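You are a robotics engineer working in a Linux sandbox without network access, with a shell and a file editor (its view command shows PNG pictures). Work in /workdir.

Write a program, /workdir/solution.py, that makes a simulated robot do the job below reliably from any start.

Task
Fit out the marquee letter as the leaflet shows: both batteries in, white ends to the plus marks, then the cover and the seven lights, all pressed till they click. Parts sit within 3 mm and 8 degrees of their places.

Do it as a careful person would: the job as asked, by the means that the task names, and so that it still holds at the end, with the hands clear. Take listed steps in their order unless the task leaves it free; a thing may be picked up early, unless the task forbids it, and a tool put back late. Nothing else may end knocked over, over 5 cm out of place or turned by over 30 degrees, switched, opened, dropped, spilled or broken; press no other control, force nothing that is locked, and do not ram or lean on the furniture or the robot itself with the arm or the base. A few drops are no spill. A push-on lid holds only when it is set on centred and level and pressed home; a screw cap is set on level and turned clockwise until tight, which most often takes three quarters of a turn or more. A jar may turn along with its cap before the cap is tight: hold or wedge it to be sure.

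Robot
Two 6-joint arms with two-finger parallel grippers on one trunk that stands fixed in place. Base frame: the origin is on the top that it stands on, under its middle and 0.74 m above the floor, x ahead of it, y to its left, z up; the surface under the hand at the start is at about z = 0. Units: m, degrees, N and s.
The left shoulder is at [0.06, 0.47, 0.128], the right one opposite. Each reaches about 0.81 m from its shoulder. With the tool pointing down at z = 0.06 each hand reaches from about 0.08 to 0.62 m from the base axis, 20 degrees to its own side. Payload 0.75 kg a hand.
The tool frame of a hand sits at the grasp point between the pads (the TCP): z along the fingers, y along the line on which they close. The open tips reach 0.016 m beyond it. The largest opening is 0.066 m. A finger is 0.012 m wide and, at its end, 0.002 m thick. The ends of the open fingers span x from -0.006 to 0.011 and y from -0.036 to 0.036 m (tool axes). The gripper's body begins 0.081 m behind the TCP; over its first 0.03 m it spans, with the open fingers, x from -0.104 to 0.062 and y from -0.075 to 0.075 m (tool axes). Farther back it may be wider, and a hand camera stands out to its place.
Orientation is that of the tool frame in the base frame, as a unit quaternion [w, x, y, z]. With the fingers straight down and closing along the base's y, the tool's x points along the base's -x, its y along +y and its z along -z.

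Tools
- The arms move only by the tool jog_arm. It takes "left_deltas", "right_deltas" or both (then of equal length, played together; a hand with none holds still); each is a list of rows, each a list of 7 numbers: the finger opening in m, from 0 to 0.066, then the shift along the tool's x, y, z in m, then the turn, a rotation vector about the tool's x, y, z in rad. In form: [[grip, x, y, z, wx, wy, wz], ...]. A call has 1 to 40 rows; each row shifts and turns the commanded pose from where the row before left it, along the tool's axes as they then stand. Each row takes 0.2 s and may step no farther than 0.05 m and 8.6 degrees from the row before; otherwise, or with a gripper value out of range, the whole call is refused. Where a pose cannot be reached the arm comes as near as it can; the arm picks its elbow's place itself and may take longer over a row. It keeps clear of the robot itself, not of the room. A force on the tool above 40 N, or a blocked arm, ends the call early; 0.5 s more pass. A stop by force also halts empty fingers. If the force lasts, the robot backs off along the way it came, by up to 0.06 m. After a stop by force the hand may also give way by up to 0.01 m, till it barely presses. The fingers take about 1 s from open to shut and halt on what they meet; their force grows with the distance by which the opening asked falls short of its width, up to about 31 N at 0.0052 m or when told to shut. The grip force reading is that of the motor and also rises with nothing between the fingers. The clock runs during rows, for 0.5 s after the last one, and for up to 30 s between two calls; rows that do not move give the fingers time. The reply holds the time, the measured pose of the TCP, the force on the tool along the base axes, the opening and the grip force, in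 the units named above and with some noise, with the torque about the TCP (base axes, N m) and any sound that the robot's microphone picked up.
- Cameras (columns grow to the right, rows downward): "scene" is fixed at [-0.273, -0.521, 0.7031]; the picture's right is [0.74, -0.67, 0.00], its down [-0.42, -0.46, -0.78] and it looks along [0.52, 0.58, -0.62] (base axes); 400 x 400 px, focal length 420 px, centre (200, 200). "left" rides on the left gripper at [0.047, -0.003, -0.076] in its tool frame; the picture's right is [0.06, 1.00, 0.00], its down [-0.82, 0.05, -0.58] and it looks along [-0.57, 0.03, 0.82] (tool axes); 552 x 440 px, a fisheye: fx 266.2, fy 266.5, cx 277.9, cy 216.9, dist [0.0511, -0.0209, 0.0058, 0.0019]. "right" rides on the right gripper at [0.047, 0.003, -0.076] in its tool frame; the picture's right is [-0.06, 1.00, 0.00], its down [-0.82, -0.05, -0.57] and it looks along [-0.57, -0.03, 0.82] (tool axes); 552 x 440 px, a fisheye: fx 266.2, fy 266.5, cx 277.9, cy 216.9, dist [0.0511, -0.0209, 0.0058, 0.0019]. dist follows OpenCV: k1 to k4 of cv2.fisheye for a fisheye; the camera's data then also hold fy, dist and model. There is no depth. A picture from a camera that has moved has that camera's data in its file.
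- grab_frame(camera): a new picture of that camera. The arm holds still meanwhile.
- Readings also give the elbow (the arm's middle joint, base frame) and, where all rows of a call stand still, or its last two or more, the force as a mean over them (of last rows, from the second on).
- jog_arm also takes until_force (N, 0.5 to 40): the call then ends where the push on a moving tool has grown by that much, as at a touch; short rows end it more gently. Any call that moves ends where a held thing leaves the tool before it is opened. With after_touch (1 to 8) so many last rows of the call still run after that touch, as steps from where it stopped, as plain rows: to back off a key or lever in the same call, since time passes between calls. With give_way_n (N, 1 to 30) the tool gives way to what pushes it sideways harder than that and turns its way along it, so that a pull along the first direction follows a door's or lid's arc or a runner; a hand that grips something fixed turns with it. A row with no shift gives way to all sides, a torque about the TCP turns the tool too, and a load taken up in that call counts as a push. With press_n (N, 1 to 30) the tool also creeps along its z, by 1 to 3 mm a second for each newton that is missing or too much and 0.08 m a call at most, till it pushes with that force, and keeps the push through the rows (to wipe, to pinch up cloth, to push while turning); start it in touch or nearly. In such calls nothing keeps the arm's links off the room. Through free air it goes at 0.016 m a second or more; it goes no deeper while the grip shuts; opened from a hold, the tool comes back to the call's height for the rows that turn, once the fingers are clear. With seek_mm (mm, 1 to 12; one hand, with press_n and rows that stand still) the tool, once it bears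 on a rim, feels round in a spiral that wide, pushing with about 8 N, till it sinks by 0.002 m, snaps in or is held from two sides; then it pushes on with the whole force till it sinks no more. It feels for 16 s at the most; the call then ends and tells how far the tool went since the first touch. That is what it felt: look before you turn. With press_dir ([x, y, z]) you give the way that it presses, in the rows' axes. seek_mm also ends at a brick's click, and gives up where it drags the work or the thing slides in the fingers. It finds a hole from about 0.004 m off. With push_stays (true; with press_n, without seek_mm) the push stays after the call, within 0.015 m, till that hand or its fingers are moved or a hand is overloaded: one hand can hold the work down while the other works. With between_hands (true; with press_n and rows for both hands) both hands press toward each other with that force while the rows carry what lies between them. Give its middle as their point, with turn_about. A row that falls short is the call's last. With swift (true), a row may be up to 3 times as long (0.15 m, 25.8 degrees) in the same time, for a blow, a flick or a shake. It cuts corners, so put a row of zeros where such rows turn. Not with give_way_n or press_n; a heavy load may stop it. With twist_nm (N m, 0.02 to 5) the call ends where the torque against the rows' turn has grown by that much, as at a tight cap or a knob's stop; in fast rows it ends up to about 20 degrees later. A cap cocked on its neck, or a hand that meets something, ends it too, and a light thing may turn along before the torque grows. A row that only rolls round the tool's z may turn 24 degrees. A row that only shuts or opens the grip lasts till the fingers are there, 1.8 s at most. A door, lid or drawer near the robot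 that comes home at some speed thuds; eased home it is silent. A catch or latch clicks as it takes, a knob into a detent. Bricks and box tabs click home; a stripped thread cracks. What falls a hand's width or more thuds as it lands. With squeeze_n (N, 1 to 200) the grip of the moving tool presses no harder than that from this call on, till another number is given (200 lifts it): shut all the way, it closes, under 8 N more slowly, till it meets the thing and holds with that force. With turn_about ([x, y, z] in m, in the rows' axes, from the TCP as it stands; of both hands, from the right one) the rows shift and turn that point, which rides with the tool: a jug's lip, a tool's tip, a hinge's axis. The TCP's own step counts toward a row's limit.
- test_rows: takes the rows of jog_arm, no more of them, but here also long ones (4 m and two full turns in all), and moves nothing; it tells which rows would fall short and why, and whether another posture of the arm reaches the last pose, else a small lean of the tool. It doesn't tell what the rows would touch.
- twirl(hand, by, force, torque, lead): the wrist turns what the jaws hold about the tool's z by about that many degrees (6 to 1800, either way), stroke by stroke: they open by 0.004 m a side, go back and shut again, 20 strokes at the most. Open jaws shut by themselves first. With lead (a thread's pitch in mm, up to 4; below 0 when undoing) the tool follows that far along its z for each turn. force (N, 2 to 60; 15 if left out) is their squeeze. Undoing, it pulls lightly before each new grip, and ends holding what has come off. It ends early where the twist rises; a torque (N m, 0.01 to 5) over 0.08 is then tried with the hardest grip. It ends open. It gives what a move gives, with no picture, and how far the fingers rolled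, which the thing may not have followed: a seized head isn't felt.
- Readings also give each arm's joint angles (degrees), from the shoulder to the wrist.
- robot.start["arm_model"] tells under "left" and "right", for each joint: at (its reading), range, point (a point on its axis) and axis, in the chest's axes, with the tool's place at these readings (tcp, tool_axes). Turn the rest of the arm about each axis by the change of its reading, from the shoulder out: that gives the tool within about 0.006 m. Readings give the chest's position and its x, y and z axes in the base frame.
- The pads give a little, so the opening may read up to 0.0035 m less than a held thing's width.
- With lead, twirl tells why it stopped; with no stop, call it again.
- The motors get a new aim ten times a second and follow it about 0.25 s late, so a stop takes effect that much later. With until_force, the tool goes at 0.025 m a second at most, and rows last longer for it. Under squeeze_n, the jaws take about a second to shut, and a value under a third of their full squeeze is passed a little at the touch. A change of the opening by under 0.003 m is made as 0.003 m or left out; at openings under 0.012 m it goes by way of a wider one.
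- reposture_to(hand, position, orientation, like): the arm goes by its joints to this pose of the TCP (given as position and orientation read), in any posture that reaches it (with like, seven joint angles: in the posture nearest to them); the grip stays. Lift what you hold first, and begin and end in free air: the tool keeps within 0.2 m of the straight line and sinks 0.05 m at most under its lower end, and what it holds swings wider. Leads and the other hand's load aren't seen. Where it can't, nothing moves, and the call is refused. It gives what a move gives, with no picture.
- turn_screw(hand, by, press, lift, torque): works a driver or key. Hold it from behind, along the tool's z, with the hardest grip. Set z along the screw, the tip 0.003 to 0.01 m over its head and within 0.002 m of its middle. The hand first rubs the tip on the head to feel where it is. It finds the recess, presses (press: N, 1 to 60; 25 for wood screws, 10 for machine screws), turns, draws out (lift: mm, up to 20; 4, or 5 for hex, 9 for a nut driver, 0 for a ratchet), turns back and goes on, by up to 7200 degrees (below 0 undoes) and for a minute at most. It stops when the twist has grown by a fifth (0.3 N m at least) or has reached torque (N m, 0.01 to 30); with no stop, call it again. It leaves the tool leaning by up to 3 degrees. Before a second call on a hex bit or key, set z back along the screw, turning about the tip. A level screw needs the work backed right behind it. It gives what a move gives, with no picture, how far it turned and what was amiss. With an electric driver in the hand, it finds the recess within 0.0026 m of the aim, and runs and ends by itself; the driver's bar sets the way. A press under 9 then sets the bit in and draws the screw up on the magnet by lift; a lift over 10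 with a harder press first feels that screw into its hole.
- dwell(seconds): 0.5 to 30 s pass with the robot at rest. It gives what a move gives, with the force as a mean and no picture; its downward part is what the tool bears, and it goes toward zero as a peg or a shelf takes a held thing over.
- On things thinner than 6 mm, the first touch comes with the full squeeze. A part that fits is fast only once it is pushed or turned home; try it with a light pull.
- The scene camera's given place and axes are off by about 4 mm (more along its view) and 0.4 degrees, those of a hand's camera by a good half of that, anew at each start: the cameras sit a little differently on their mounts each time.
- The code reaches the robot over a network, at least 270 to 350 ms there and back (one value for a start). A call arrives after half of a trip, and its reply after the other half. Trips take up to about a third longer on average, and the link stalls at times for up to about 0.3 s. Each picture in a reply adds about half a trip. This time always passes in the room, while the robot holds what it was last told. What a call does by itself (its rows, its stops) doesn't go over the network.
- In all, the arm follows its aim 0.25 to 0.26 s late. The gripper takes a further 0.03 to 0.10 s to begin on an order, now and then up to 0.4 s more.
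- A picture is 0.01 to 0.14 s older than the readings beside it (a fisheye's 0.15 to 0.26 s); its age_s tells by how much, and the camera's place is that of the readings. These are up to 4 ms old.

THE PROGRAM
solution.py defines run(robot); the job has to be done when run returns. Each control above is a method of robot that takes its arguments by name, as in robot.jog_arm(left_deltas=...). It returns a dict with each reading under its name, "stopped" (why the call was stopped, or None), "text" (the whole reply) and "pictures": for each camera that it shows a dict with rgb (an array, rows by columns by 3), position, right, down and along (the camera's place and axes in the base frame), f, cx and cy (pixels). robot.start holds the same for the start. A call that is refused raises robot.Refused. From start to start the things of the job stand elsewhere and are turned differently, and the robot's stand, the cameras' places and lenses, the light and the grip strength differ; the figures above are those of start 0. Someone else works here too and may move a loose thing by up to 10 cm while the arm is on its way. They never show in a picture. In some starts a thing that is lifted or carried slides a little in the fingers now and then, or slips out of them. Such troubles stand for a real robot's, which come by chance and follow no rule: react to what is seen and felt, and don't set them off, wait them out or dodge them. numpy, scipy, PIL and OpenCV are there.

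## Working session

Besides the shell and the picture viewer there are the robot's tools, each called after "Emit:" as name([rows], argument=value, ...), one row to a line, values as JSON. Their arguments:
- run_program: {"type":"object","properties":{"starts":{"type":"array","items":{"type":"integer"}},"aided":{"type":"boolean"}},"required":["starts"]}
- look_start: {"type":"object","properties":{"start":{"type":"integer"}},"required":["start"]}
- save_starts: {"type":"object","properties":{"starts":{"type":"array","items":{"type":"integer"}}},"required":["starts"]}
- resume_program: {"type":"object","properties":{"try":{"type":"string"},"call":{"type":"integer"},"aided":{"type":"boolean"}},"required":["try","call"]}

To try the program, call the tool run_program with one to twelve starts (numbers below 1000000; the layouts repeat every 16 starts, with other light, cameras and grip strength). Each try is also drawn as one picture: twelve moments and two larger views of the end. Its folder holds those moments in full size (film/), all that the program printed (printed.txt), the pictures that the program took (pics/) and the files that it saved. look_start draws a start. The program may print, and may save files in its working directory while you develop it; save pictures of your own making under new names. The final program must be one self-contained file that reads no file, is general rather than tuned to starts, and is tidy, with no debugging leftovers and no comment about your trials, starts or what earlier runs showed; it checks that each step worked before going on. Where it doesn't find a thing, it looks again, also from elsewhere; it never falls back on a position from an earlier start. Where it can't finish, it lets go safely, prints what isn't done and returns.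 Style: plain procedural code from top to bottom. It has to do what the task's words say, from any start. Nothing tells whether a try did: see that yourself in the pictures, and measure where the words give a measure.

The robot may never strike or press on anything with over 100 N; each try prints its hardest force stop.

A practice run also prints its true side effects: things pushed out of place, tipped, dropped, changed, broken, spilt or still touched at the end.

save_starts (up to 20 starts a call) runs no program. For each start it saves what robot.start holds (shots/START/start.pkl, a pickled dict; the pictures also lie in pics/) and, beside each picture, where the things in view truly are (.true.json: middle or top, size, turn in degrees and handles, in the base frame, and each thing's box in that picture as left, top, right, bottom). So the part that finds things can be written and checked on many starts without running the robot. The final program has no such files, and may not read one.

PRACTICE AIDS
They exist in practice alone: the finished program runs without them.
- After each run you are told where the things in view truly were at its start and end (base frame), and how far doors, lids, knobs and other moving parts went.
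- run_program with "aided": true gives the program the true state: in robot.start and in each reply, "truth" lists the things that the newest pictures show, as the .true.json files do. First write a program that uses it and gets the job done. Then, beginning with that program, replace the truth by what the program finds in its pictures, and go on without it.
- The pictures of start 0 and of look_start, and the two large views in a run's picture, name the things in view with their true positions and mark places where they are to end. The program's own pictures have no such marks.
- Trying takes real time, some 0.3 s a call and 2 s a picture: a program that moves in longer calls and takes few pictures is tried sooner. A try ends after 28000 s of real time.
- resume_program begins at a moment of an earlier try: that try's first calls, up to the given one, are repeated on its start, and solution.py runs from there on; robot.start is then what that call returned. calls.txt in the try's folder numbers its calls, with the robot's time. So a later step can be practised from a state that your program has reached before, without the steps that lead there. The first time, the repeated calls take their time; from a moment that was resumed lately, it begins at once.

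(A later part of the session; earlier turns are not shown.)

```bash
cd /workdir; cat src/20_letter.py
```

```text
# ---------------------------------------------------------------- pictures

def project(view, camera, points):
    local = (points - camera[:3, 3]) @ camera[:3, :3]
    off_axis = np.hypot(local[..., 0], local[..., 1]) + 1e-12
    angle = np.arctan2(off_axis, local[..., 2])
    radius = angle * np.polyval(view.lens, angle ** 2)
    return local[..., :2] * (radius / off_axis)[..., None] * view.focal + view.centre


def rays(view, camera, pixels):
    flat = (pixels - view.centre) / view.focal
    radius = angle = norm(flat, axis=-1, keepdims=True)
    for _ in range(6):
        angle = radius / np.polyval(view.lens, angle ** 2)
    return np.concatenate([unit(flat) * np.sin(angle), np.cos(angle)], -1) @ camera[:3, :3].T


def sample(image, pixels, outside=0.0):
    if image.ndim == 3:
        return np.stack([sample(image[..., i], pixels, outside) for i in range(image.shape[2])], -1)
    return map_coordinates(image, [pixels[..., 1], pixels[..., 0]], np.float32, order=1, cval=outside)


def hidden(view, pixels):
    return sample(view.blind, pixels, 1.0) > 0


def channel(rgb, name):
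    """A grey value in which things of the named colour stand out."""
    if name == "white":
        return rgb.min(-1)
    if name == "dark":
        return -np.maximum(2 * rgb[..., 2] - rgb[..., 0], rgb[..., 0])
    return rgb @ np.array({"red": (1, -0.5, -0.5), "pale": (0, 0.5, 0.5), "yellow": (0, 1, -1), "green": (-0.6, 1, -0.4),
                           "blue": (-0.5, -0.5, 1), "battery": (0.5, -1, 0.5)}[name], np.float32)


def blind_spots(view):
    """The pixels that show the hand's own fingers, or nothing."""
    rows, columns = np.indices(view.rgb.shape[:2])
    blind = (np.hypot(columns - view.centre[0], rows - view.centre[1]) > 288).astype(np.uint8)
    camera = inverse(true_tool(view)) @ true_camera(view)
    for side in (-1, 1):
        for near, far in zip(FINGER, FINGER[1:]):
            corners = [(x, side * (view.width / 2 + y), z) for z, low, high, thick in (near, far)
                       for x in np.linspace(low, high, 4) for y in np.linspace(0, thick, 4)]
            outline = cv2.convexHull(project(view, camera, np.array(corners)).round().astype(np.int32))
            cv2.fillConvexPoly(blind, outline, 1)
    return cv2.dilate(blind, np.ones((7, 7), np.uint8))


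def look(hand):
    picture = S.robot.grab_frame(camera=hand)["pictures"][hand]
    axes = Rotation.from_matrix(np.array([picture["right"], picture["down"], picture["along"]]).T).as_matrix()
    view = SimpleNamespace(hand=hand, reading=read_pose(hand), read_camera=pose(picture["position"], axes),
                           width=S.reply[hand + "_gripper_width"], rgb=np.asarray(picture["rgb"], np.uint8),
                           lens=np.r_[np.asarray(picture["dist"])[::-1], 1.0],
                           focal=np.array([picture["f"], picture["fy"]]), centre=np.array([picture["cx"], picture["cy"]]))
    view.blind = blind_spots(view)
    return view


def find_edges(view, colour, pixels, normals, reach, least):
    """Along each normal, the offset in pixels at which the colour rises most steeply."""
    offsets = np.arange(-reach - 2, reach + 2.01, 0.5)
    line = pixels[:, None] + normals[:, None] * offsets[:, None]
    rise = 2 * gaussian_filter1d(channel(sample(view.rgb, line), colour), 1.5, axis=1, order=1)
    unseen = hidden(view, line)
    rise[unseen] = 0
    rows, best = np.arange(len(pixels)), np.argmax(rise[:, 4:-4], 1) + 4
    before, peak, after = (rise[rows, best + i] for i in (-1, 0, 1))
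    found = (peak > least) & (peak >= before) & (peak >= after)
    found &= ~(unseen[rows, best - 2] | unseen[rows, best + 2] | unseen[:, len(offsets) // 2])
    return offsets[best] + np.clip(0.25 * (before - after) / (before - 2 * peak + after - 1e-9), -0.5, 0.5), found


def image_normals(view, camera, points, inward, tangents):
    pixels = project(view, camera, points)
    along = unit(project(view, camera, points + tangents * 1e-4) - pixels)
    normals = along[:, ::-1] * [-1, 1]
    side = ((project(view, camera, points + inward * 1e-4) - pixels) * normals).sum(1)
    return pixels, normals * np.sign(side)[:, None]


# ---------------------------------------------------------------- the letter

# A finger's sections: place along the tool's z, extent along x, thickness.
FINGER = [(0.016, -0.0045, 0.0075, 0.002), (-0.03, -0.01, 0.015, 0.021), (-0.055, -0.016, 0.031, 0.05),
          (-0.081, -0.016, 0.031, 0.05)]

# In the letter's frame: origin on the table under its middle, x from the battery box to the H's top.
BOARD_TOP, FACE_TOP, SOCKET_TOP, BOX_TOP = 0.011, 0.035, 0.045, 0.0565
FACE = np.array([(-0.049, -0.076), (0.117, -0.076), (0.117, -0.03), (0.056, -0.03), (0.056, 0.03), (0.117, 0.03),
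                 (0.117, 0.076), (-0.049, 0.076), (-0.049, 0.03), (0.012, 0.03), (0.012, -0.03), (-0.049, -0.03)])
PLINTH = np.array([(-0.117, -0.092), (-0.049, -0.092), (-0.049, 0.092), (-0.117, 0.092)])
BOX_X = -0.0822
SOCKETS = [("blue", 0.034, 0.0), ("green", 0.034, 0.053), ("green", 0.034, -0.053), ("yellow", 0.094, 0.053),
           ("yellow", -0.026, 0.053), ("yellow", 0.094, -0.053), ("yellow", -0.026, -0.053)]


def border(corners, height, gap=0.005):
    """Points along a polygon that runs anticlockwise, and the inward direction at each."""
    points, inward = [], []
    for a, b in zip(corners, np.roll(corners, -1, 0)):
        length, along = norm(b - a), unit(b - a)
        for distance in np.linspace(0.003, length - 0.003, max(2, int(length / gap))):
            points.append([*(a + along * distance), height])
            inward.append([-along[1], along[0], 0])
    return np.array(points), np.array(inward)


def letter_edges(eye, fine):
    """The letter's edges that show well from the eye: points, inward directions, and which are red."""
    points, inward = border(FACE, FACE_TOP)
    keep = points[:, 0] > -0.044
    parts = [(points[keep], inward[keep], True)]
    if fine:
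        points, inward = border(PLINTH, FACE_TOP)
        keep = (abs(points[:, 1]) > 0.045) & ((unit(eye - points) * inward).sum(1) > 0.05)
        parts.append((points[keep], inward[keep], False))
        angles = np.arange(12) * np.pi / 6
        outward = np.c_[np.cos(angles), np.sin(angles), 0 * angles]
        for index, (_, x, y) in enumerate(SOCKETS):
            if index not in S.filled:
                parts.append(([x, y, SOCKET_TOP] + outward * 0.0039, outward, False))
    return (np.vstack([part[0] for part in parts]), np.vstack([part[1] for part in parts]),
            np.concatenate([[part[2]] * len(part[0]) for part in parts]).astype(bool))


def sight_letter(view, camera, reaches=(12, 7, 4, 3, 2)):
    """Fit the camera's pose to the letter's edges and keep it as a sighting, if it fits well."""
    for reach in reaches:
        points, inward, is_red = letter_edges(place(inverse(S.letter), camera[:3, 3]), reach < 4)
        points, inward = place(S.letter, points), inward @ S.letter[:3, :3].T
        pixels, normals = image_normals(view, camera, points, inward, np.cross(inward, Z))
        offsets, found = np.where(is_red, find_edges(view, "red", pixels, normals, reach, 9),
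                                  find_edges(view, "pale", pixels, normals, reach, 9))
        targets = pixels + normals * offsets[:, None]
        for iteration in range(4):
            now = project(view, camera, points)
            miss = ((targets - now) * normals).sum(1)
            slopes = np.stack([((project(view, nudged(camera, e * 1e-5), points) - now) * normals).sum(1) / 1e-5
                               for e in np.eye(6)], 1)
            scale = max(0.4, reach / 4 / (1 + iteration))
            weights = found / (scale ** 2 + miss ** 2)
            normal = slopes.T @ (slopes * weights[:, None])
            damping = np.diag(np.r_[[0.002] * 3, [0.05] * 3] ** -2.0) * (10 if reach > 10 else 0.01)
            camera = nudged(camera, np.linalg.solve(normal + damping, slopes.T @ (weights * miss)))
    fits = (found > 0) & (abs(miss) < 0.6)
    if fits.sum() < max(70, 0.55 * (~hidden(view, pixels)).sum()):
        return False
    doubt = np.linalg.inv(normal / 2 + damping) + np.diag(np.r_[[0.0002] * 3, rad([0.04] * 3)] ** 2)
    S.sightings.append(SimpleNamespace(hand=view.hand, reading=view.reading, read_camera=view.read_camera,
                                       seen_from=inverse(S.letter) @ camera, certainty=np.linalg.inv(doubt)))
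    calibrate()
    return True


def table_cells(cell):
    """Points all over the table: rows run along x, columns along y."""
    return np.stack(np.meshgrid(np.arange(-0.1, 0.62, cell), np.arange(-0.56, 0.56, cell), [0.0], indexing="ij"), -1)[:, :, 0]


def colours_at(view, points):
    """The colours that the picture has at the points, and which of them it shows."""
    pixels = project(view, true_camera(view), points)
    return sample(view.rgb, pixels), ~hidden(view, pixels)


def spot_letter(view):
    """The letter's rough pose: the best match of its red face, with the paler end as the plinth."""
    cell, size = 0.003, 101
    cells = table_cells(cell)
    rgb, seen = colours_at(view, cells + Z * FACE_TOP)
    red = ((channel(rgb, "red") > 0.5 * rgb[..., 0] + 8) & seen).astype(np.float32)
    best, guess = 0.5, None
    for yaw in rad(np.arange(0, 180, 4)):
        face = np.zeros((size, size), np.float32)
        corners = (FACE @ turn(Z * yaw)[:2, :2].T / cell + size // 2).round().astype(np.int32)
        cv2.fillPoly(face, [corners[:, ::-1].copy()], 1.0)
        score = cv2.filter2D(red, -1, 2 * face - cv2.dilate(face, np.ones((11, 11)))) / face.sum()
        where = np.unravel_index(score.argmax(), score.shape)
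        if score[where] > best:
            best, guess = score[where], pose(cells[where], turn(Z * yaw))
    if guess is None:
        return None
    guesses = [guess, guess @ pose(X * 2 * SOCKETS[0][1], turn(Z * np.pi))]
    strip = np.array([(x, y, FACE_TOP) for x in np.linspace(-0.066, -0.054, 4) for y in np.linspace(-0.084, 0.084, 40) if abs(y) > 0.044])
    rgb, seen = colours_at(view, np.array([place(frame, strip) for frame in guesses]))
    if seen.sum(1).min() < 20:
        return None
    ends = [np.median(channel(rgb[i][seen[i]], "white")) for i in range(2)]
    return guesses[np.argmax(ends)] if max(ends) > 1.2 * min(ends) else None
```

```bash
cd /workdir; cat src/30_parts.py src/40_room.py
```

```text
# ---------------------------------------------------------------- the parts
# A light's frame is at the globe's middle with z along the stem, a battery's at its middle with z to
# the white end, the cover's at the middle of the plate's top with z up and x along the handle.

GLOBE, COLLAR, COLLAR_END, STEM, STEM_END = 0.0105, 0.007, 0.0177, 0.0039, 0.0275
CELL, CELL_HALF, CELL_BAND = 0.007, 0.0245, 0.0105
PLATE, PLATE_TOP, HANDLE, HANDLE_TOP = np.array([0.034, 0.029]), 0.007, np.array([0.015, 0.006]), 0.012


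def arc(middle, radius, first, second, angles):
    """Points on a circle, with the inward direction and the tangent at each."""
    outward = np.cos(angles)[:, None] * first + np.sin(angles)[:, None] * second
    return middle + radius * outward, -outward, np.cross(np.cross(first, second), outward)


def ball_outline(middle, radius, eye, angles):
    """A ball's outline as seen from the eye; angle 0 is on the side to which z points."""
    sight, share = unit(eye - middle), radius / norm(eye - middle)
    side = unit(np.cross(sight, Z))
    return arc(middle + sight * radius * share, radius * np.sqrt(1 - share ** 2), np.cross(side, sight), side, angles)


def rod_outline(radius, stations, eye):
    """The two flanks of a rod along z, as seen from the eye."""
    toward = unit(eye * [1, 1, 0])
    grazing = np.arccos(min(1.0, radius / (norm(eye[:2]) + 1e-9)))
    points, inward, _ = arc(0, radius, toward, np.cross(Z, toward), np.repeat([-grazing, grazing], len(stations)))
    return points + np.tile(stations, 2)[:, None] * Z, inward, np.tile(Z, (len(points), 1))


def rim_outline(radius, station, facing, eye, angles):
    """The rim of a rod's end that faces along z (1) or against it (-1), where it bounds the rod."""
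    near = unit(eye * [1, 1, 0]) * (-1 if (eye[2] - station) * facing > 0 else 1)
    points, _, tangents = arc(station * Z, radius, near, np.cross(Z, near), angles)
    return points, np.tile(-facing * Z, (len(points), 1)), tangents


def chosen(outline, keep):
    return tuple(array[keep] for array in outline)


def behind_ball(points, middle, radius, eye):
    sight = unit(points - eye)
    return norm(np.cross(middle - eye, sight), axis=-1) < radius


def light_outline(kind, eye):
    globe = ball_outline(np.zeros(3), GLOBE - 0.0003, eye, rad(np.arange(0, 360, 10)))
    if unit(eye)[2] > -0.55:
        globe = chosen(globe, ~behind_ball(globe[0], Z * 0.009, COLLAR * 1.15, eye)
                       & ~(behind_ball(globe[0], Z * 0.019, COLLAR * 1.15, eye)))
    white = [rod_outline(COLLAR, np.linspace(0.0105, COLLAR_END - 0.001, 6), eye),
             rim_outline(COLLAR, COLLAR_END, 1, eye, rad([-58, -48, 48, 58]))]
    tip = [rod_outline(STEM, np.linspace(COLLAR_END + 0.0015, STEM_END - 0.003, 4), eye),
           ball_outline(Z * (STEM_END - STEM), STEM, eye, rad(np.arange(-45, 46, 15)))]
    white += [chosen(part, ~behind_ball(part[0], Z * (COLLAR_END - 0.006), COLLAR, eye)) for part in tip]
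    white = [chosen(part, ~behind_ball(part[0], np.zeros(3), GLOBE + 0.0007, eye)) for part in white]
    return [(kind, globe)] + [("white", part) for part in white]


def battery_outline(kind, eye):
    angles = rad(np.arange(-50, 51, 20))
    near = unit(eye * [1, 1, 0])
    band = arc(CELL_BAND * Z, CELL, near, np.cross(Z, near), angles)
    return [(kind, rod_outline(CELL, np.linspace(-CELL_HALF + 0.002, CELL_BAND - 0.002, 14), eye)),
            (kind, rim_outline(CELL, -CELL_HALF, -1, eye, angles)),
            (kind, (band[0], np.tile(-Z, (len(angles), 1)), band[2])),
            ("white", rod_outline(CELL, np.linspace(CELL_BAND + 0.002, CELL_HALF - 0.002, 6), eye))]


def rectangle(half):
    return half * np.array([(-1, -1), (1, -1), (1, 1), (-1, 1)])


def cover_outline(kind, eye):
    points, inward = border(rectangle(PLATE), 0.0, 0.003)
    points[((eye - points) * inward).sum(1) < 0, 2] = -0.0015
    return [("dark", (points, inward, np.cross(inward, Z)))]


def outline(kind, eye):
    return {"battery": battery_outline, "cover": cover_outline}.get(kind, light_outline)(kind, eye)


def fit_part(kind, frame, shots, spread, reaches=(6, 4, 2.5, 2), only=None):
    """Fit a part's frame to its outline in the shots, each a view and its camera's pose.

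    The spread tells how far the frame may be off. Gives the frame and the share of edges that fit.
    """
    guess, blur, prior = frame, 0.0, np.diag(np.r_[spread, 0.3] ** -2.0)
    for reach in reaches:
        edges, expected = [], 0
        for view, camera in shots:
            for name, (points, inward, tangents) in outline(kind, place(inverse(frame), camera[:3, 3])):
                if len(points) and only in (None, name):
                    axes = frame[:3, :3].T
                    pixels, normals = image_normals(view, camera, place(frame, points), inward @ axes, tangents @ axes)
                    offsets, found = find_edges(view, name, pixels, normals, reach, 3.5)
                    expected += (~hidden(view, pixels)).sum()
                    edges.append((view, camera, points[found], normals[found], (pixels + normals * offsets[:, None])[found]))

        def misses(trial):
            return np.concatenate([((targets - project(view, camera, place(trial, points))) * normals).sum(1)
                                   for view, camera, points, normals, targets in edges]) - blur

        for iteration in range(3):
            miss = misses(frame)
            slopes = np.stack([(miss - misses(nudged(frame, e * 1e-5))) / 1e-5 for e in np.eye(6)] + [np.ones_like(miss)], 1)
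            weights = 0.3 / (max(0.5, reach / 3 / (1 + iteration)) ** 2 + miss ** 2)
            step = np.linalg.solve(slopes.T @ (slopes * weights[:, None]) + prior,
                                   slopes.T @ (weights * miss) + prior @ np.r_[difference(guess, frame), -blur])
            frame, blur = nudged(frame, step[:6]), blur + step[6]
    return frame, (abs(misses(frame)) < 0.9).sum() / max(expected, 20)


# ---------------------------------------------------------------- keeping clear

# Blocks in the letter's frame: x from, x to, y from, y to, top.
BLOCKS = [(-0.134, 0.136, -0.3, 0.3, BOARD_TOP), (-0.072, 0.002, -0.267, -0.135, 0.023),
          (-0.117, -0.049, -0.092, 0.092, FACE_TOP), (0.012, 0.056, -0.03, 0.03, FACE_TOP),
          (-0.049, 0.117, 0.03, 0.076, FACE_TOP), (-0.049, 0.117, -0.076, -0.03, FACE_TOP),
          (-0.029, 0.041, 0.076, 0.097, 0.023), (-0.029, 0.041, -0.097, -0.076, 0.023),
          (0.117, 0.127, 0.036, 0.07, 0.023), (0.117, 0.127, -0.07, -0.036, 0.023),
          (-0.127, -0.117, -0.085, 0.085, 0.023)]
BLOCKS += [(BOX_X + x - 0.0015, BOX_X + x + 0.0015, -0.034, 0.034, BOX_TOP) for x in (-0.0275, 0.0275)]
BLOCKS += [(BOX_X - 0.029, BOX_X + 0.029, y - 0.004, y + 0.004, BOX_TOP) for y in (-0.03, 0.03)]
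BLOCKS += [(x - 0.0105, x + 0.0105, y - 0.003, y + 0.003, 0.023) for x in (-0.024, -0.069) for y in (0.168, 0.202)]
BLOCKS += [(x - 0.003, x + 0.003, 0.165, 0.205, 0.015) for x in (-0.024, -0.069)]
RACK_HOLES = [(-0.013, -0.167 - 0.034 * i) for i in range(3)] + [(-0.057, -0.15 - 0.034 * i) for i in range(4)]
LEAFLET_FOOT, LEAFLET_LEAN, LEAFLET_TOP = 0.145, rad(27), 0.27
FAR = 0.08


def ground(point):
    """The height of what lies under a point."""
    x, y, _ = place(inverse(S.letter), point)
    return max([0.0] + [top for x0, x1, y0, y1, top in BLOCKS if x0 <= x <= x1 and y0 <= y <= y1])


def part_rods(kind, frame):
    """A part as rods with round ends: two points and a radius."""
    if kind == "battery":
        rods = [(-Z * 0.019, Z * 0.019, 0.008)]
    elif kind == "cover":
        rods = [(np.array([-0.03, y, -0.003]), np.array([0.03, y, -0.003]), 0.006) for y in np.linspace(-0.025, 0.025, 6)]
        rods.append((np.array([-0.01, 0, 0.006]), np.array([0.01, 0, 0.006]), 0.008))
    else:
        rods = [(Z * 0, Z * 0, GLOBE), (Z * 0.009, Z * 0.014, COLLAR), (Z * 0.018, Z * (STEM_END - STEM), STEM)]
    return [(place(frame, a), place(frame, b), radius) for a, b, radius in rods]


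def part_balls(kind, frame):
    """A part as balls: rows of x, y, z and radius."""
    return np.array([[*point, radius] for a, b, radius in part_rods(kind, frame)
                     for point in np.linspace(a, b, int(norm(b - a) / 0.009) + 2)])


def hand_balls(opening):
    """The hand as balls in the tool's frame, with more to spare the farther from the fingertips."""
    balls = []
    for side in (-1, 1):
        for z in (0.0155, 0.012, 0.008, 0.003, -0.003, -0.01, -0.02, -0.03):
            low, high, thick = (np.interp(-z, [-row[0] for row in FINGER], [row[i] for row in FINGER]) for i in (1, 2, 3))
            balls += [(x, side * (opening / 2 + 0.0008 + y), z, 0.0005 + 0.06 * (0.016 - z))
                      for x in np.linspace(low + 0.0005, high - 0.0005, 3) for y in (0, thick - 0.001)]
        balls += [(0, side * (opening / 2 + y), z, 0.022) for y in (0.02, 0.032) for z in (-0.05, -0.07)]
    balls += [(x, y, -0.098, 0.022) for x in (-0.045, -0.015, 0.015) for y in np.linspace(-0.06, 0.06, 6)]
    balls += [(x, y, -0.11, 0.026) for x in (-0.085, -0.06) for y in (-0.015, 0.015)]
    balls += [(0.047, y, z, 0.02) for y in (-0.006, 0.006) for z in (-0.084, -0.1)]
    balls += [(0, 0, z, 0.05) for z in (-0.14, -0.17, -0.2)]
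    return np.array(balls)


def rod_distance(points, a, b):
    along = b - a
    share = np.clip(((points - a) * along).sum(-1) / ((along * along).sum(-1) + 1e-12), 0, 1)
    return norm(points - a - share[..., None] * along, axis=-1)


def elbows(hand, q):
    upper = q[..., 1] + ELBOW_OFFSET
    return S.shoulder[hand] + UPPER_ARM * np.stack([np.sin(upper) * np.cos(q[..., 0]), np.sin(upper) * np.sin(q[..., 0]),
                                                    np.cos(upper)], -1)


def robot_rods(hand):
    """The trunk, both arms' feet and the other arm."""
    other = HANDS[hand == "left"]
    tool = true_pose(other)
    elbow, wrist = elbows(other, joints(other, tool)), place(tool, -Z * HAND_LENGTH)
    rods = [(Z * 0.0, Z * 0.04, 0.058), (Z * 0.04, np.array([-0.12, 0, 0.6]), 0.04), (S.shoulder[other], elbow, 0.07),
            (elbow, wrist, 0.07), (wrist, place(tool, -Z * 0.08), 0.13)]
    for shoulder in S.shoulder.values():
        rods += [(shoulder * [1, 1, 0], shoulder, 0.075), (shoulder * [1, 1, 0] - Z * 0.14, shoulder * [1, 1, 0] - Z * 0.14, 0.19)]
    return rods


def room_distance(points, rods):
    """How far each point is from the table, the blocks and the rods, up to FAR."""
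    distance = np.minimum(points[:, 2], FAR)
    low, high = points.min(0) - FAR, points.max(0) + FAR
    if S.letter is not None:
        local = place(inverse(S.letter), points)
        sheet = (LEAFLET_FOOT - local[:, 0]) * np.cos(LEAFLET_LEAN) + local[:, 2] * np.sin(LEAFLET_LEAN)
        distance = np.minimum(distance, np.maximum(sheet, local[:, 2] - LEAFLET_TOP))
        near = np.flatnonzero(local[:, 2] < BOX_TOP + FAR)
        x, y, z = local[near].T
        for x0, x1, y0, y1, top in BLOCKS:
            gaps = np.stack([np.maximum(x0 - x, x - x1), np.maximum(y0 - y, y - y1), z - top])
            distance[near] = np.minimum(distance[near], norm(np.maximum(gaps, 0), axis=0) + np.minimum(gaps.max(0), 0))
    for a, b, radius in rods:
        if (np.maximum(a, b) + radius > low).all() and (np.minimum(a, b) - radius < high).all():
            near = np.flatnonzero(points[:, 2] < max(a[2], b[2]) + radius + FAR)
            distance[near] = np.minimum(distance[near], rod_distance(points[near], a, b) - radius)
    return distance


def room_rods(hand, but=None):
    rods = robot_rods(hand)
    for part in S.parts + S.fitted:
        if part is not but and part is not S.held:
            rods += part_rods(part.kind, part.frame)
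    if S.letter is not None:
        rods += [(place(S.letter, [x, y, 0.03]), place(S.letter, [x, y, 0.038]), 0.0095) for _, x, y in SOCKETS]
    return rods


def clearance(hand, tools, balls, rods):
    """For a stack of tool poses, the least gap between the arm and the room; below 0 out of reach."""
    q = joints(hand, tools)
    gaps = np.full(len(tools), -1.0)
    usable = np.flatnonzero(joint_margin(q) > 0)
    if len(usable):
        tools, elbow = tools[usable], elbows(hand, q[usable])[:, None]
        points = np.einsum("nij,mj->nmi", tools[:, :3, :3], balls[:, :3]) + tools[:, None, :3, 3]
        own = (rod_distance(points, S.shoulder[hand], elbow) - 0.04 - balls[:, 3]).min(1)
        wrist = (tools[:, :3, 3] - tools[:, :3, 2] * HAND_LENGTH)[:, None]
        points = np.concatenate([points, wrist + (elbow - wrist) * np.linspace(0.2, 1, 5)[:, None]], 1)
        distance = room_distance(points.reshape(-1, 3), rods).reshape(len(tools), -1)
        gaps[usable] = np.minimum(own, (distance - np.r_[balls[:, 3], [0.05] * 5]).min(1))
    return gaps


def carried_balls(hand):
    if S.held is not None and S.held.hand == hand:
        return np.vstack([hand_balls(S.opening[hand]), part_balls(S.held.kind, S.held.in_hand)])
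    return hand_balls(S.opening[hand])


def by_joints(hand, start, end):
    """Tool poses from one pose to another with all joints turning evenly."""
    first, last = joints(hand, start), joints(hand, end)
    count = int(max(abs(last - first).max() / 0.11, 1))
    while True:
        path = [chain(hand, first + (last - first) * i / count)[0] for i in range(count + 1)]
        if all(norm(step[:3]) < 0.03 and norm(step[3:]) < 0.125 for step in map(difference, path, path[1:])):
            return path[1:]
        count += 1 + count // 8


def route(hand, goal):
    """A clear way to the goal, as true tool poses: direct, over raised points or by a high one."""
    start, balls, rods = true_pose(hand), carried_balls(hand), room_rods(hand)
    ends = clearance(hand, np.array([start, goal]), balls, rods)
    ways = [[start, goal]]
    for rise in (0.04, 0.08, 0.13):
        ways += [[start, shifted(start, Z * rise), goal], [start, shifted(goal, Z * rise), goal],
                 [start, shifted(start, Z * rise), shifted(goal, Z * rise), goal]]
    for rise in (0.0, 0.05):
        for share in (0.5, 0.0, 1.0):
            waist, roll = (joints(hand, start) * (1 - share) + joints(hand, goal) * share)[[0, 5]]
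            for posture in ((0, 80, 0, 100), (-25, 105, 0, 100), (10, 55, 0, 105)):
                high = chain(hand, np.r_[waist, rad(posture), roll])[0]
                ways.append([start, shifted(start, Z * rise), high, shifted(goal, Z * rise), goal])
    for wanted in (0.015, 0.006):
        for way in ways:
            path = [frame for a, b in zip(way, way[1:]) for frame in by_joints(hand, a, b)]
            points = np.array([frame[:3, 3] for frame in path])
            needed = np.minimum(wanted, np.minimum(*(gap - 0.002 + 0.15 * norm(points - end[:3, 3], axis=1)
                                                     for gap, end in zip(ends, (start, goal)))))
            if (clearance(hand, np.array(path), balls, rods) > needed).all():
                return path
    return None


def travel(hand, goal, rest=3):
    for _ in range(2):
        path = route(hand, goal)
        if path is None:
            raise Trouble("no clear way for the %s hand" % hand)
        readings = [reading_for(hand, frame) for frame in path]
        if not play(hand, straight(read_pose(hand), readings[0], 0.035) + readings[1:], rest):
            return
        move(hand, shifted(true_pose(hand), Z * 0.02))
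    raise Trouble("the %s hand was stopped on its way" % hand)


def side_of(hand):
    return 1 if hand == "left" else -1


def park(hand):
    goal = pose([0.27, 0.47 * side_of(hand), 0.24], downward(0))
    if norm(true_pose(hand)[:3, 3] - goal[:3, 3]) > 0.03:
        travel(hand, goal, rest=0)


def viewpoints(hand, target, distances, pitches, rolls=(0,)):
    """Clear tool poses from which the hand's camera has the target just beyond the fingertips."""
    tools = np.array([pose(target - axes @ (CAMERA + distance * np.array([-0.3, 0, 0.95])), axes)
                      for axes in (downward(yaw, pitch, roll) for yaw in range(0, 360, 20) for pitch in pitches for roll in rolls)
                      for distance in distances])
    tools = tools[joint_margin(joints(hand, tools)) > rad(6)]
    if not len(tools):
        return tools
    return tools[clearance(hand, tools, carried_balls(hand), room_rods(hand)) > 0.02]
```

```bash
cd /workdir; cat src/50_find.py src/60_plan.py
```

```text
# ---------------------------------------------------------------- finding the parts

def colour_mask(view, kind):
    hsv = cv2.cvtColor(cv2.GaussianBlur(view.rgb.astype(np.float32), (3, 3), 0.7) / 255, cv2.COLOR_RGB2HSV)
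    low, high, saturation = {"yellow": (39, 68, 0.52), "green": (110, 152, 0.42), "blue": (212, 236, 0.47),
                             "battery": (255, 302, 0.32)}[kind]
    mask = (hsv[..., 0] > low) & (hsv[..., 0] < high) & (hsv[..., 1] > saturation) & (hsv[..., 2] > 0.14)
    return cv2.morphologyEx(mask.astype(np.uint8), cv2.MORPH_CLOSE, np.ones((3, 3), np.uint8))


def on_level(eye, sight, height):
    return eye + sight * ((height - eye[..., 2:]) / np.minimum(sight[..., 2:], -0.05))


def in_work_area(points):
    """The table between the robot and the leaflet."""
    inside = (points[..., 0] > -0.03) & (abs(points[..., 1]) < 0.55) & (place(inverse(S.letter), points)[..., 0] < LEAFLET_FOOT + 0.015)
    for foot, radius in ((np.zeros(3), 0.05), (S.shoulder["left"], 0.115), (S.shoulder["right"], 0.115)):
        inside &= norm((points - foot)[..., :2], axis=-1) > radius
    return inside


def blobs(view, kind):
    """Lines of sight to the patches of a part's colour that are about its size."""
    camera = true_camera(view)
    count, labels = cv2.connectedComponents(colour_mask(view, kind))
    found = []
    for label in range(1, count):
        patch = (labels == label).astype(np.uint8)
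        if patch.sum() < 25:
            continue
        depth = cv2.distanceTransform(cv2.morphologyEx(patch, cv2.MORPH_CLOSE, np.ones((5, 5), np.uint8)), cv2.DIST_L2, 5)
        pixels = np.argwhere(patch)[:, ::-1].astype(float)
        while depth.max() > 2:
            row, column = np.unravel_index(depth.argmax(), depth.shape)
            radius = depth[row, column]
            mine = pixels if kind == "battery" else pixels[norm(pixels - (column, row), axis=1) < 1.35 * radius + 1]
            sight = unit(rays(view, camera, mine).mean(0))
            point = on_level(camera[:3, 3], sight, 0.02)
            size = radius / view.focal[0] * norm(point - camera[:3, 3]) / (CELL if kind == "battery" else GLOBE)
            if 0.6 < size < 1.6 and sight[2] < -0.4 and in_work_area(point):
                found.append(SimpleNamespace(view=view, eye=camera[:3, 3], sight=sight))
            if kind == "battery":
                break
            cv2.circle(depth, (int(column), int(row)), int(1.5 * radius), 0, -1)
    return found


def crossing(lines, height, doubt):
    """The point nearest to the lines of sight, and about at the given height."""
    normal, pull = np.outer(Z, Z) / doubt ** 2, Z * height / doubt ** 2
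    for line in lines:
        across = (np.eye(3) - np.outer(line.sight, line.sight)) / 0.002 ** 2
        normal, pull = normal + across, pull + across @ line.eye
    return np.linalg.solve(normal, pull)


def gather(lines):
    """Group lines of sight that meet in one place, the best supported first."""
    groups = []
    while lines:
        eyes, sights = np.array([line.eye for line in lines]), np.array([line.sight for line in lines])
        points = np.concatenate([on_level(eyes, sights, height) for height in (0.02, 0.01, 0.03, 0.042, 0.053, 0.064)])
        misses = norm(np.cross(points[:, None] - eyes, sights), axis=-1)
        best = np.argmax(np.maximum(0, 1 - (misses / 0.008) ** 2).sum(1) - 0.2 * abs(points[:, 2] - 0.02) / 0.04)
        group = [line for line, miss in zip(lines, misses[best]) if miss < 0.008]
        lines = [line for line, miss in zip(lines, misses[best]) if miss >= 0.008]
        groups.append((crossing(group, points[best, 2], 0.01), group))
    return groups


def heading_scores(kind, anchor, directions, shots):
    """How well a part's white end shows in each direction from the middle of its coloured body."""
    stations, flanks = ((0.0125, 0.016, 0.021, 0.025), (0.0095, 0.0095, 0.0065, 0.0065))
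    if kind == "battery":
        stations, flanks = (0.021, 0.025, 0.029), (0.0095,) * 3
    scores = np.zeros(len(directions))
    for view, camera in shots:
        white, eye = channel(view.rgb, "white"), camera[:3, 3]
        spine = anchor + directions[:, None] * np.array(stations)[:, None]
        aside = unit(np.cross(directions, eye - anchor))[:, None] * np.array(flanks)[:, None]
        middle, left, right = (sample(white, project(view, camera, spine + offset)) for offset in (0, aside, -aside))
        gain = np.clip((2 * middle - left - right - abs(left - right) / 2) / (middle + 20), -0.6, 0.6)
        gain *= ~(behind_ball(spine, anchor, GLOBE, eye) | hidden(view, project(view, camera, spine)))
        scores += gain.mean(1)
        if kind == "battery":
            body = anchor + directions[:, None] * np.array([-0.014, -0.007, 0.007, 0.014])[:, None]
            scores += sample(colour_mask(view, kind), project(view, camera, body)).mean(1)
    return scores


def standing_in(point, holes, height):
    """The index of the hole in which a light with its globe at this point stands, if any."""
    local = place(inverse(S.letter), point)
    for index, (x, y) in enumerate(holes):
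        if np.hypot(local[0] - x, local[1] - y) < 0.006 and -0.006 < local[2] - height - COLLAR_END < 0.011:
            return index
    return None


UPRIGHT = np.diag([1.0, -1.0, -1.0])
LOOSELY = np.r_[[0.006] * 3, [0.3] * 3]


def pose_of_rod(kind, anchor, shots):
    """The frame of a light or battery whose coloured body is at the anchor, and how well it fits."""
    if kind != "battery" and (standing_in(anchor, RACK_HOLES, 0.023) is not None
                              or standing_in(anchor, [socket[1:] for socket in SOCKETS], SOCKET_TOP) is not None):
        frame, _ = fit_part(kind, pose(anchor, UPRIGHT), shots, np.r_[[0.006] * 3, [0.001] * 3], only=kind)
        return fit_part(kind, frame, shots, np.r_[[0.006] * 3, [0.001] * 3], (2,), only=kind)
    usual = 0.0 if kind == "battery" else rad(-13)
    slopes, headings = (a.ravel() for a in np.meshgrid(usual + rad([0, 15, -15, 30, -30, 48]), rad(np.arange(0, 360, 8))))
    directions = np.c_[np.cos(slopes) * np.cos(headings), np.cos(slopes) * np.sin(headings), np.sin(slopes)]
    scores = heading_scores(kind, anchor, directions, shots) - 0.25 * abs(slopes - usual)
    fits = []
    for _ in range(2):
        direction = directions[scores.argmax()]
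        scores[directions @ direction > 0.85] = -9
        guess = pose(anchor + direction * (CELL_HALF - CELL_BAND) / 2 * (kind == "battery"), swing(Z, direction))
        fits.append(fit_part(kind, guess, shots, LOOSELY, (4, 2.5, 2)))
    return fits[1] if fits[1][1] > fits[0][1] + 0.08 else fits[0]


def best_shots(views, point, count, size=0.012):
    """The views that show the point nearest and without the fingers in the way."""
    shots = [(view, true_camera(view)) for view in views]
    ring = point + size * np.array([X, -X, Y, -Y, 0 * X])
    shots = [(view, camera) for view, camera in shots if hidden(view, project(view, camera, ring)).mean() < 0.3]
    return sorted(shots, key=lambda shot: norm(shot[1][:3, 3] - point) / max(0.1, unit(shot[1][:3, 3] - point)[2]))[:count]


def find_rods(kind, views):
    found = []
    for anchor, group in gather([line for view in views for line in blobs(view, kind)]):
        shots = best_shots([line.view for line in group], anchor, 4)
        if shots and len(group) >= 0.3 * len(best_shots(views, anchor, 6)):
            frame, quality = pose_of_rod(kind, anchor, shots)
            if quality > 0.4 and -0.002 < frame[2, 3] < 0.08:
                found.append(SimpleNamespace(kind=kind, frame=frame, shots=shots, merit=quality * min(len(group), 3)))
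    return found


def find_covers(views):
    """Dark plates of the cover's size, brighter round all four sides."""
    cell = 0.002
    cells = table_cells(cell)
    total = weight = 0
    for view in views:
        rgb, seen = colours_at(view, cells + Z * (BOARD_TOP + PLATE_TOP))
        eye = true_camera(view)[:3, 3]
        near = seen * eye[2] ** 4 / norm(cells - eye, axis=-1) ** 8
        total, weight = total + np.log(5 - channel(rgb, "dark")) * near, weight + near
    shade = (total / (weight + 1e-9)).astype(np.float32)
    shade[weight < 1] = np.median(shade[weight >= 1])
    u, v = (np.indices((61, 61)) - 30) * cell
    scores = []
    for yaw in rad(np.arange(0, 180, 10)):
        a, b = u * np.cos(yaw) + v * np.sin(yaw), v * np.cos(yaw) - u * np.sin(yaw)
        sides = []
        for along, across, (length, breadth) in ((a, b, PLATE), (-a, b, PLATE), (b, a, PLATE[::-1]), (-b, a, PLATE[::-1])):
            inside = (along > length - 0.01) & (along < length - 0.001) & (abs(across) < breadth - 0.002)
            outside = (along > length + 0.002) & (along < length + 0.008) & (abs(across) < breadth)
            sides.append(cv2.filter2D(shade, -1, (outside / outside.sum() - inside / inside.sum()).astype(np.float32)))
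        scores.append(np.min(sides, 0) + np.minimum(sides, 0.5).mean(0))
    best, found = np.max(scores, 0) * in_work_area(cells), []
    best[(abs(place(inverse(S.letter), cells)[..., :2]) < (0.13, 0.09)).all(-1)] = 0
    for _ in range(4):
        where = np.unravel_index(best.argmax(), best.shape)
        point = cells[where] + Z * (ground(cells[where]) + PLATE_TOP)
        shots = best_shots(views, point, 4, 0.03)
        if best[where] > 0.2 and shots:
            guess = pose(point, turn(Z * rad(10 * np.argmax([score[where] for score in scores]))))
            frame, quality = fit_part("cover", guess, shots, np.r_[[0.006] * 3, 0.02, 0.02, 0.2])
            if quality > 0.45:
                found.append(SimpleNamespace(kind="cover", frame=frame, shots=shots, merit=quality + best[where]))
        best[norm(cells - cells[where], axis=-1) < 0.05] = 0
    return found


def find_parts(kind, views):
    found = sorted(find_covers(views) if kind == "cover" else find_rods(kind, views), key=lambda part: -part.merit)
    kept = []
    for part in found:
        if all(norm(part.frame[:3, 3] - other.frame[:3, 3]) > 0.012 for other in kept + S.fitted if other.kind == kind):
            kept.append(part)
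    return kept


def look_from(hand, tool):
    """Go there and take a picture; if it shows the letter, learn from that as well."""
    travel(hand, tool)
    view = look(hand)
    sight_letter(view, true_camera(view))
    return view


def meet_letter(hand):
    """Find the letter with this hand's camera, then see it from many postures to learn the arm's errors."""
    side = side_of(hand)
    for x, y, yaw in ((0.24, 0.08, -30), (0.24, 0.2, -80), (0.2, 0.0, -60), (0.3, 0.1, -120), (0.22, 0.3, -60)):
        travel(hand, pose([x, y * side, 0.25], downward(yaw * side, -12)))
        view = look(hand)
        guess = spot_letter(view)
        if guess is not None and not (S.sightings and guess[:3, 0] @ S.letter[:3, 0] < 0.9):
            S.letter = S.letter if S.sightings else guess
            if sight_letter(view, S.letter @ inverse(guess) @ true_camera(view), (20, 12, 7, 4, 3, 2)):
                break
    else:
        raise Trouble("the %s camera does not find the letter" % hand)
    views = [view]
    tools = viewpoints(hand, place(S.letter, [0, 0, FACE_TOP]), (0.2, 0.27, 0.34), (-25, -5, 20, 40), (-20, 0, 20))
    tools = tools[tools[:, 2, 3] > 0.12]
    postures = joints(hand, tools) * [3, 1.5, 1.5, 1, 1, 0.4]
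    novelty = norm(postures - joints(hand, view.reading) * [3, 1.5, 1.5, 1, 1, 0.4], axis=1)
    while len(views) < 9 and novelty.any():
        best = novelty.argmax()
        novelty = np.minimum(novelty, norm(postures - postures[best], axis=1))
        if route(hand, tools[best]) is not None:
            travel(hand, tools[best])
            view = look(hand)
            sight_letter(view, true_camera(view), (30, 20, 12, 7, 4, 3, 2)[min(len(views) - 1, 2):])
            views.append(view)
    return views


def scan_side(hand):
    """Pictures that cover the table on this hand's side."""
    views = []
    for x, y in ((0.37, 0.17), (0.33, 0.33), (0.21, 0.33), (0.23, 0.2), (0.1, 0.2)):
        tools = viewpoints(hand, np.array([x, y * side_of(hand), 0.01]), (0.28,), (-20, -5, 10))
        if len(tools):
            effort = abs(joints(hand, tools) - joints(hand, read_pose(hand))).sum(1) * 0.15 - tools[:, 2, 3] * 30
            views.append(look_from(hand, tools[effort.argmin()]))
    return views


# ---------------------------------------------------------------- planning a grasp

def width_of(kind):
    return 2 * {"battery": CELL, "cover": HANDLE[1]}.get(kind, GLOBE)


def holds(kind):
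    """Ways to hold a part: its frame in the tool's frame, and how much each is disliked."""
    if kind == "cover":
        return [(pose([0.0015, 0, 0.012], turn(Y * rad(180 + pitch))) @ pose(-Z * 0.007), abs(pitch) / 15)
                for pitch in (0, -10, 10, -20, 20)]
    if kind == "battery":
        return [(pose([0.0015, 0, 0.0125], turn(Y * rad(end + pitch))) @ pose(Z * shift), abs(pitch) / 10 + abs(shift) * 150)
                for end in (90, -90) for pitch in (0, -10, 10, -20, 20) for shift in (0, -0.008, 0.008)]
    return [(pose([0.0015, 0, depth], turn(Y * rad(pitch)) @ turn(X * rad(skew))),
             max(0, abs(pitch - 42) - 4) / 15 * (pitch > 0) + (3 + abs(pitch) / 30) * (pitch <= 0) + abs(skew) / 10 + (depth - 0.01) * 300)
            for pitch in (42, 35, 49, 28, 56, 63, 20, 10, 0, -20, -35, -45, -55, -65) for skew in (0, -12, 12) for depth in (0.01, 0.0125)]


def tools_for(kind, frame, in_hand):
    """The tool poses that have the part at this frame, whichever way it is spun about its own axis."""
    angles = rad(np.arange(0, 360, 180 if kind == "cover" else 5 if kind == "battery" else 10))
    spins = np.tile(np.eye(4), (len(angles), 1, 1))
    spins[:, :3, :3] = Rotation.from_rotvec(angles[:, None] * Z).as_matrix()
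    return frame @ spins @ inverse(in_hand)


def strain(hand, tools, pushing):
    """How awkward each pose is for the arm: near a joint's stop, lopsided, or twisting the forearm in a push."""
    q = joints(hand, tools)
    margin = joint_margin(q)
    cost = 3 * np.exp(-margin / rad(7)) + (tools[:, 2, 1] / 0.25) ** 2 * (not pushing)
    if pushing:
        outward = np.c_[np.cos(q[:, 0]), np.sin(q[:, 0])]
        cost += 4 * (tools[:, 0, 2] * outward[:, 1] - tools[:, 1, 2] * outward[:, 0]) ** 2
    return np.where((margin > rad(3)) & (tools[:, 2, 2] < -0.35) & (cost < 9), cost, np.inf)


def best_tool(hand, tools, cost, opening, rods, least):
    """Of these poses, the cheapest with room to come in, to work and to go out again."""
    usable = np.flatnonzero(np.isfinite(cost))
    tools, cost = tools[usable], cost[usable]
    if not len(tools):
        return np.inf, None
    stages = np.tile(tools, (6, 1, 1, 1))
    for stage, (back, up) in zip(stages, ((0, 0), (0, 0.008), (0.015, 0), (0.05, 0), (0, 0.025), (0, 0.05))):
        stage[:, :3, 3] += Z * up - tools[:, :3, 2] * back
    gaps = clearance(hand, stages.reshape(-1, 4, 4), hand_balls(opening), rods).reshape(6, -1)
    cost = cost + 3 * np.exp(-np.maximum(gaps[1:].min(0), 0) / 0.003) + np.exp(-np.maximum(gaps[0] - least, 0) / 0.001)
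    cost[gaps.min(0) < least] = np.inf
    return cost.min(), tools[cost.argmin()]


def way_to_take(hand, part, in_hand):
    """Cost, tool pose and finger opening for taking the part with this hold."""
    tools = tools_for(part.kind, part.frame, in_hand)
    cost, rods = strain(hand, tools, False), room_rods(hand, part)
    for spare, dislike in ((0.012, 0), (0.006, 1.5)):
        opening = width_of(part.kind) + spare
        total, tool = best_tool(hand, tools, cost + dislike, opening, rods, 0.0)
        if total < np.inf:
            break
    return total, tool, opening


def way_to_put(hand, part, in_hand, target):
    """Cost and tool pose for setting the part at the target with this hold."""
    tools = tools_for(part.kind, target, in_hand)
    return best_tool(hand, tools, strain(hand, tools, True), width_of(part.kind) + 0.003, room_rods(hand, part),
                     -0.003 if part.kind == "battery" else 0.0)


def plan_grasp(parts, targets, hands=HANDS):
    """The best way to take one of the parts such that it can be set at one of the targets."""
    options = []
    for part in parts:
        for hand in hands:
            for in_hand, dislike in holds(part.kind):
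                least = dislike + strain(hand, tools_for(part.kind, part.frame, in_hand), False).min()
                if least < np.inf:
                    options += [(least + strain(hand, tools_for(part.kind, target, in_hand), True).min(), dislike, part, hand, in_hand, target)
                                for target in targets]
    best = SimpleNamespace(cost=np.inf)
    for least, dislike, part, hand, in_hand, target in sorted(options, key=lambda option: option[0]):
        if least + 0.7 >= best.cost:
            break
        cost, tool, opening = way_to_take(hand, part, in_hand)
        if cost + dislike < best.cost:
            cost += dislike + way_to_put(hand, part, in_hand, target)[0]
            if cost < best.cost:
                best = SimpleNamespace(cost=cost, part=part, hand=hand, in_hand=in_hand, tool=tool, opening=opening, target=target)
    return best if best.cost < np.inf else None


def jobs():
    """What goes where, in the leaflet's order: the kind of part and its frame in the letter's frame."""
    listed = [("battery", pose([BOX_X + x, 0, 0.048], swing(Z, -Y))) for x in (-0.012, 0.012)]
    listed.append(("cover", pose([BOX_X, 0, BOX_TOP + 0.003], turn(Z * np.pi / 2))))
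    return listed + [(kind, pose([x, y, SOCKET_TOP + COLLAR_END], UPRIGHT)) for kind, x, y in SOCKETS]
```

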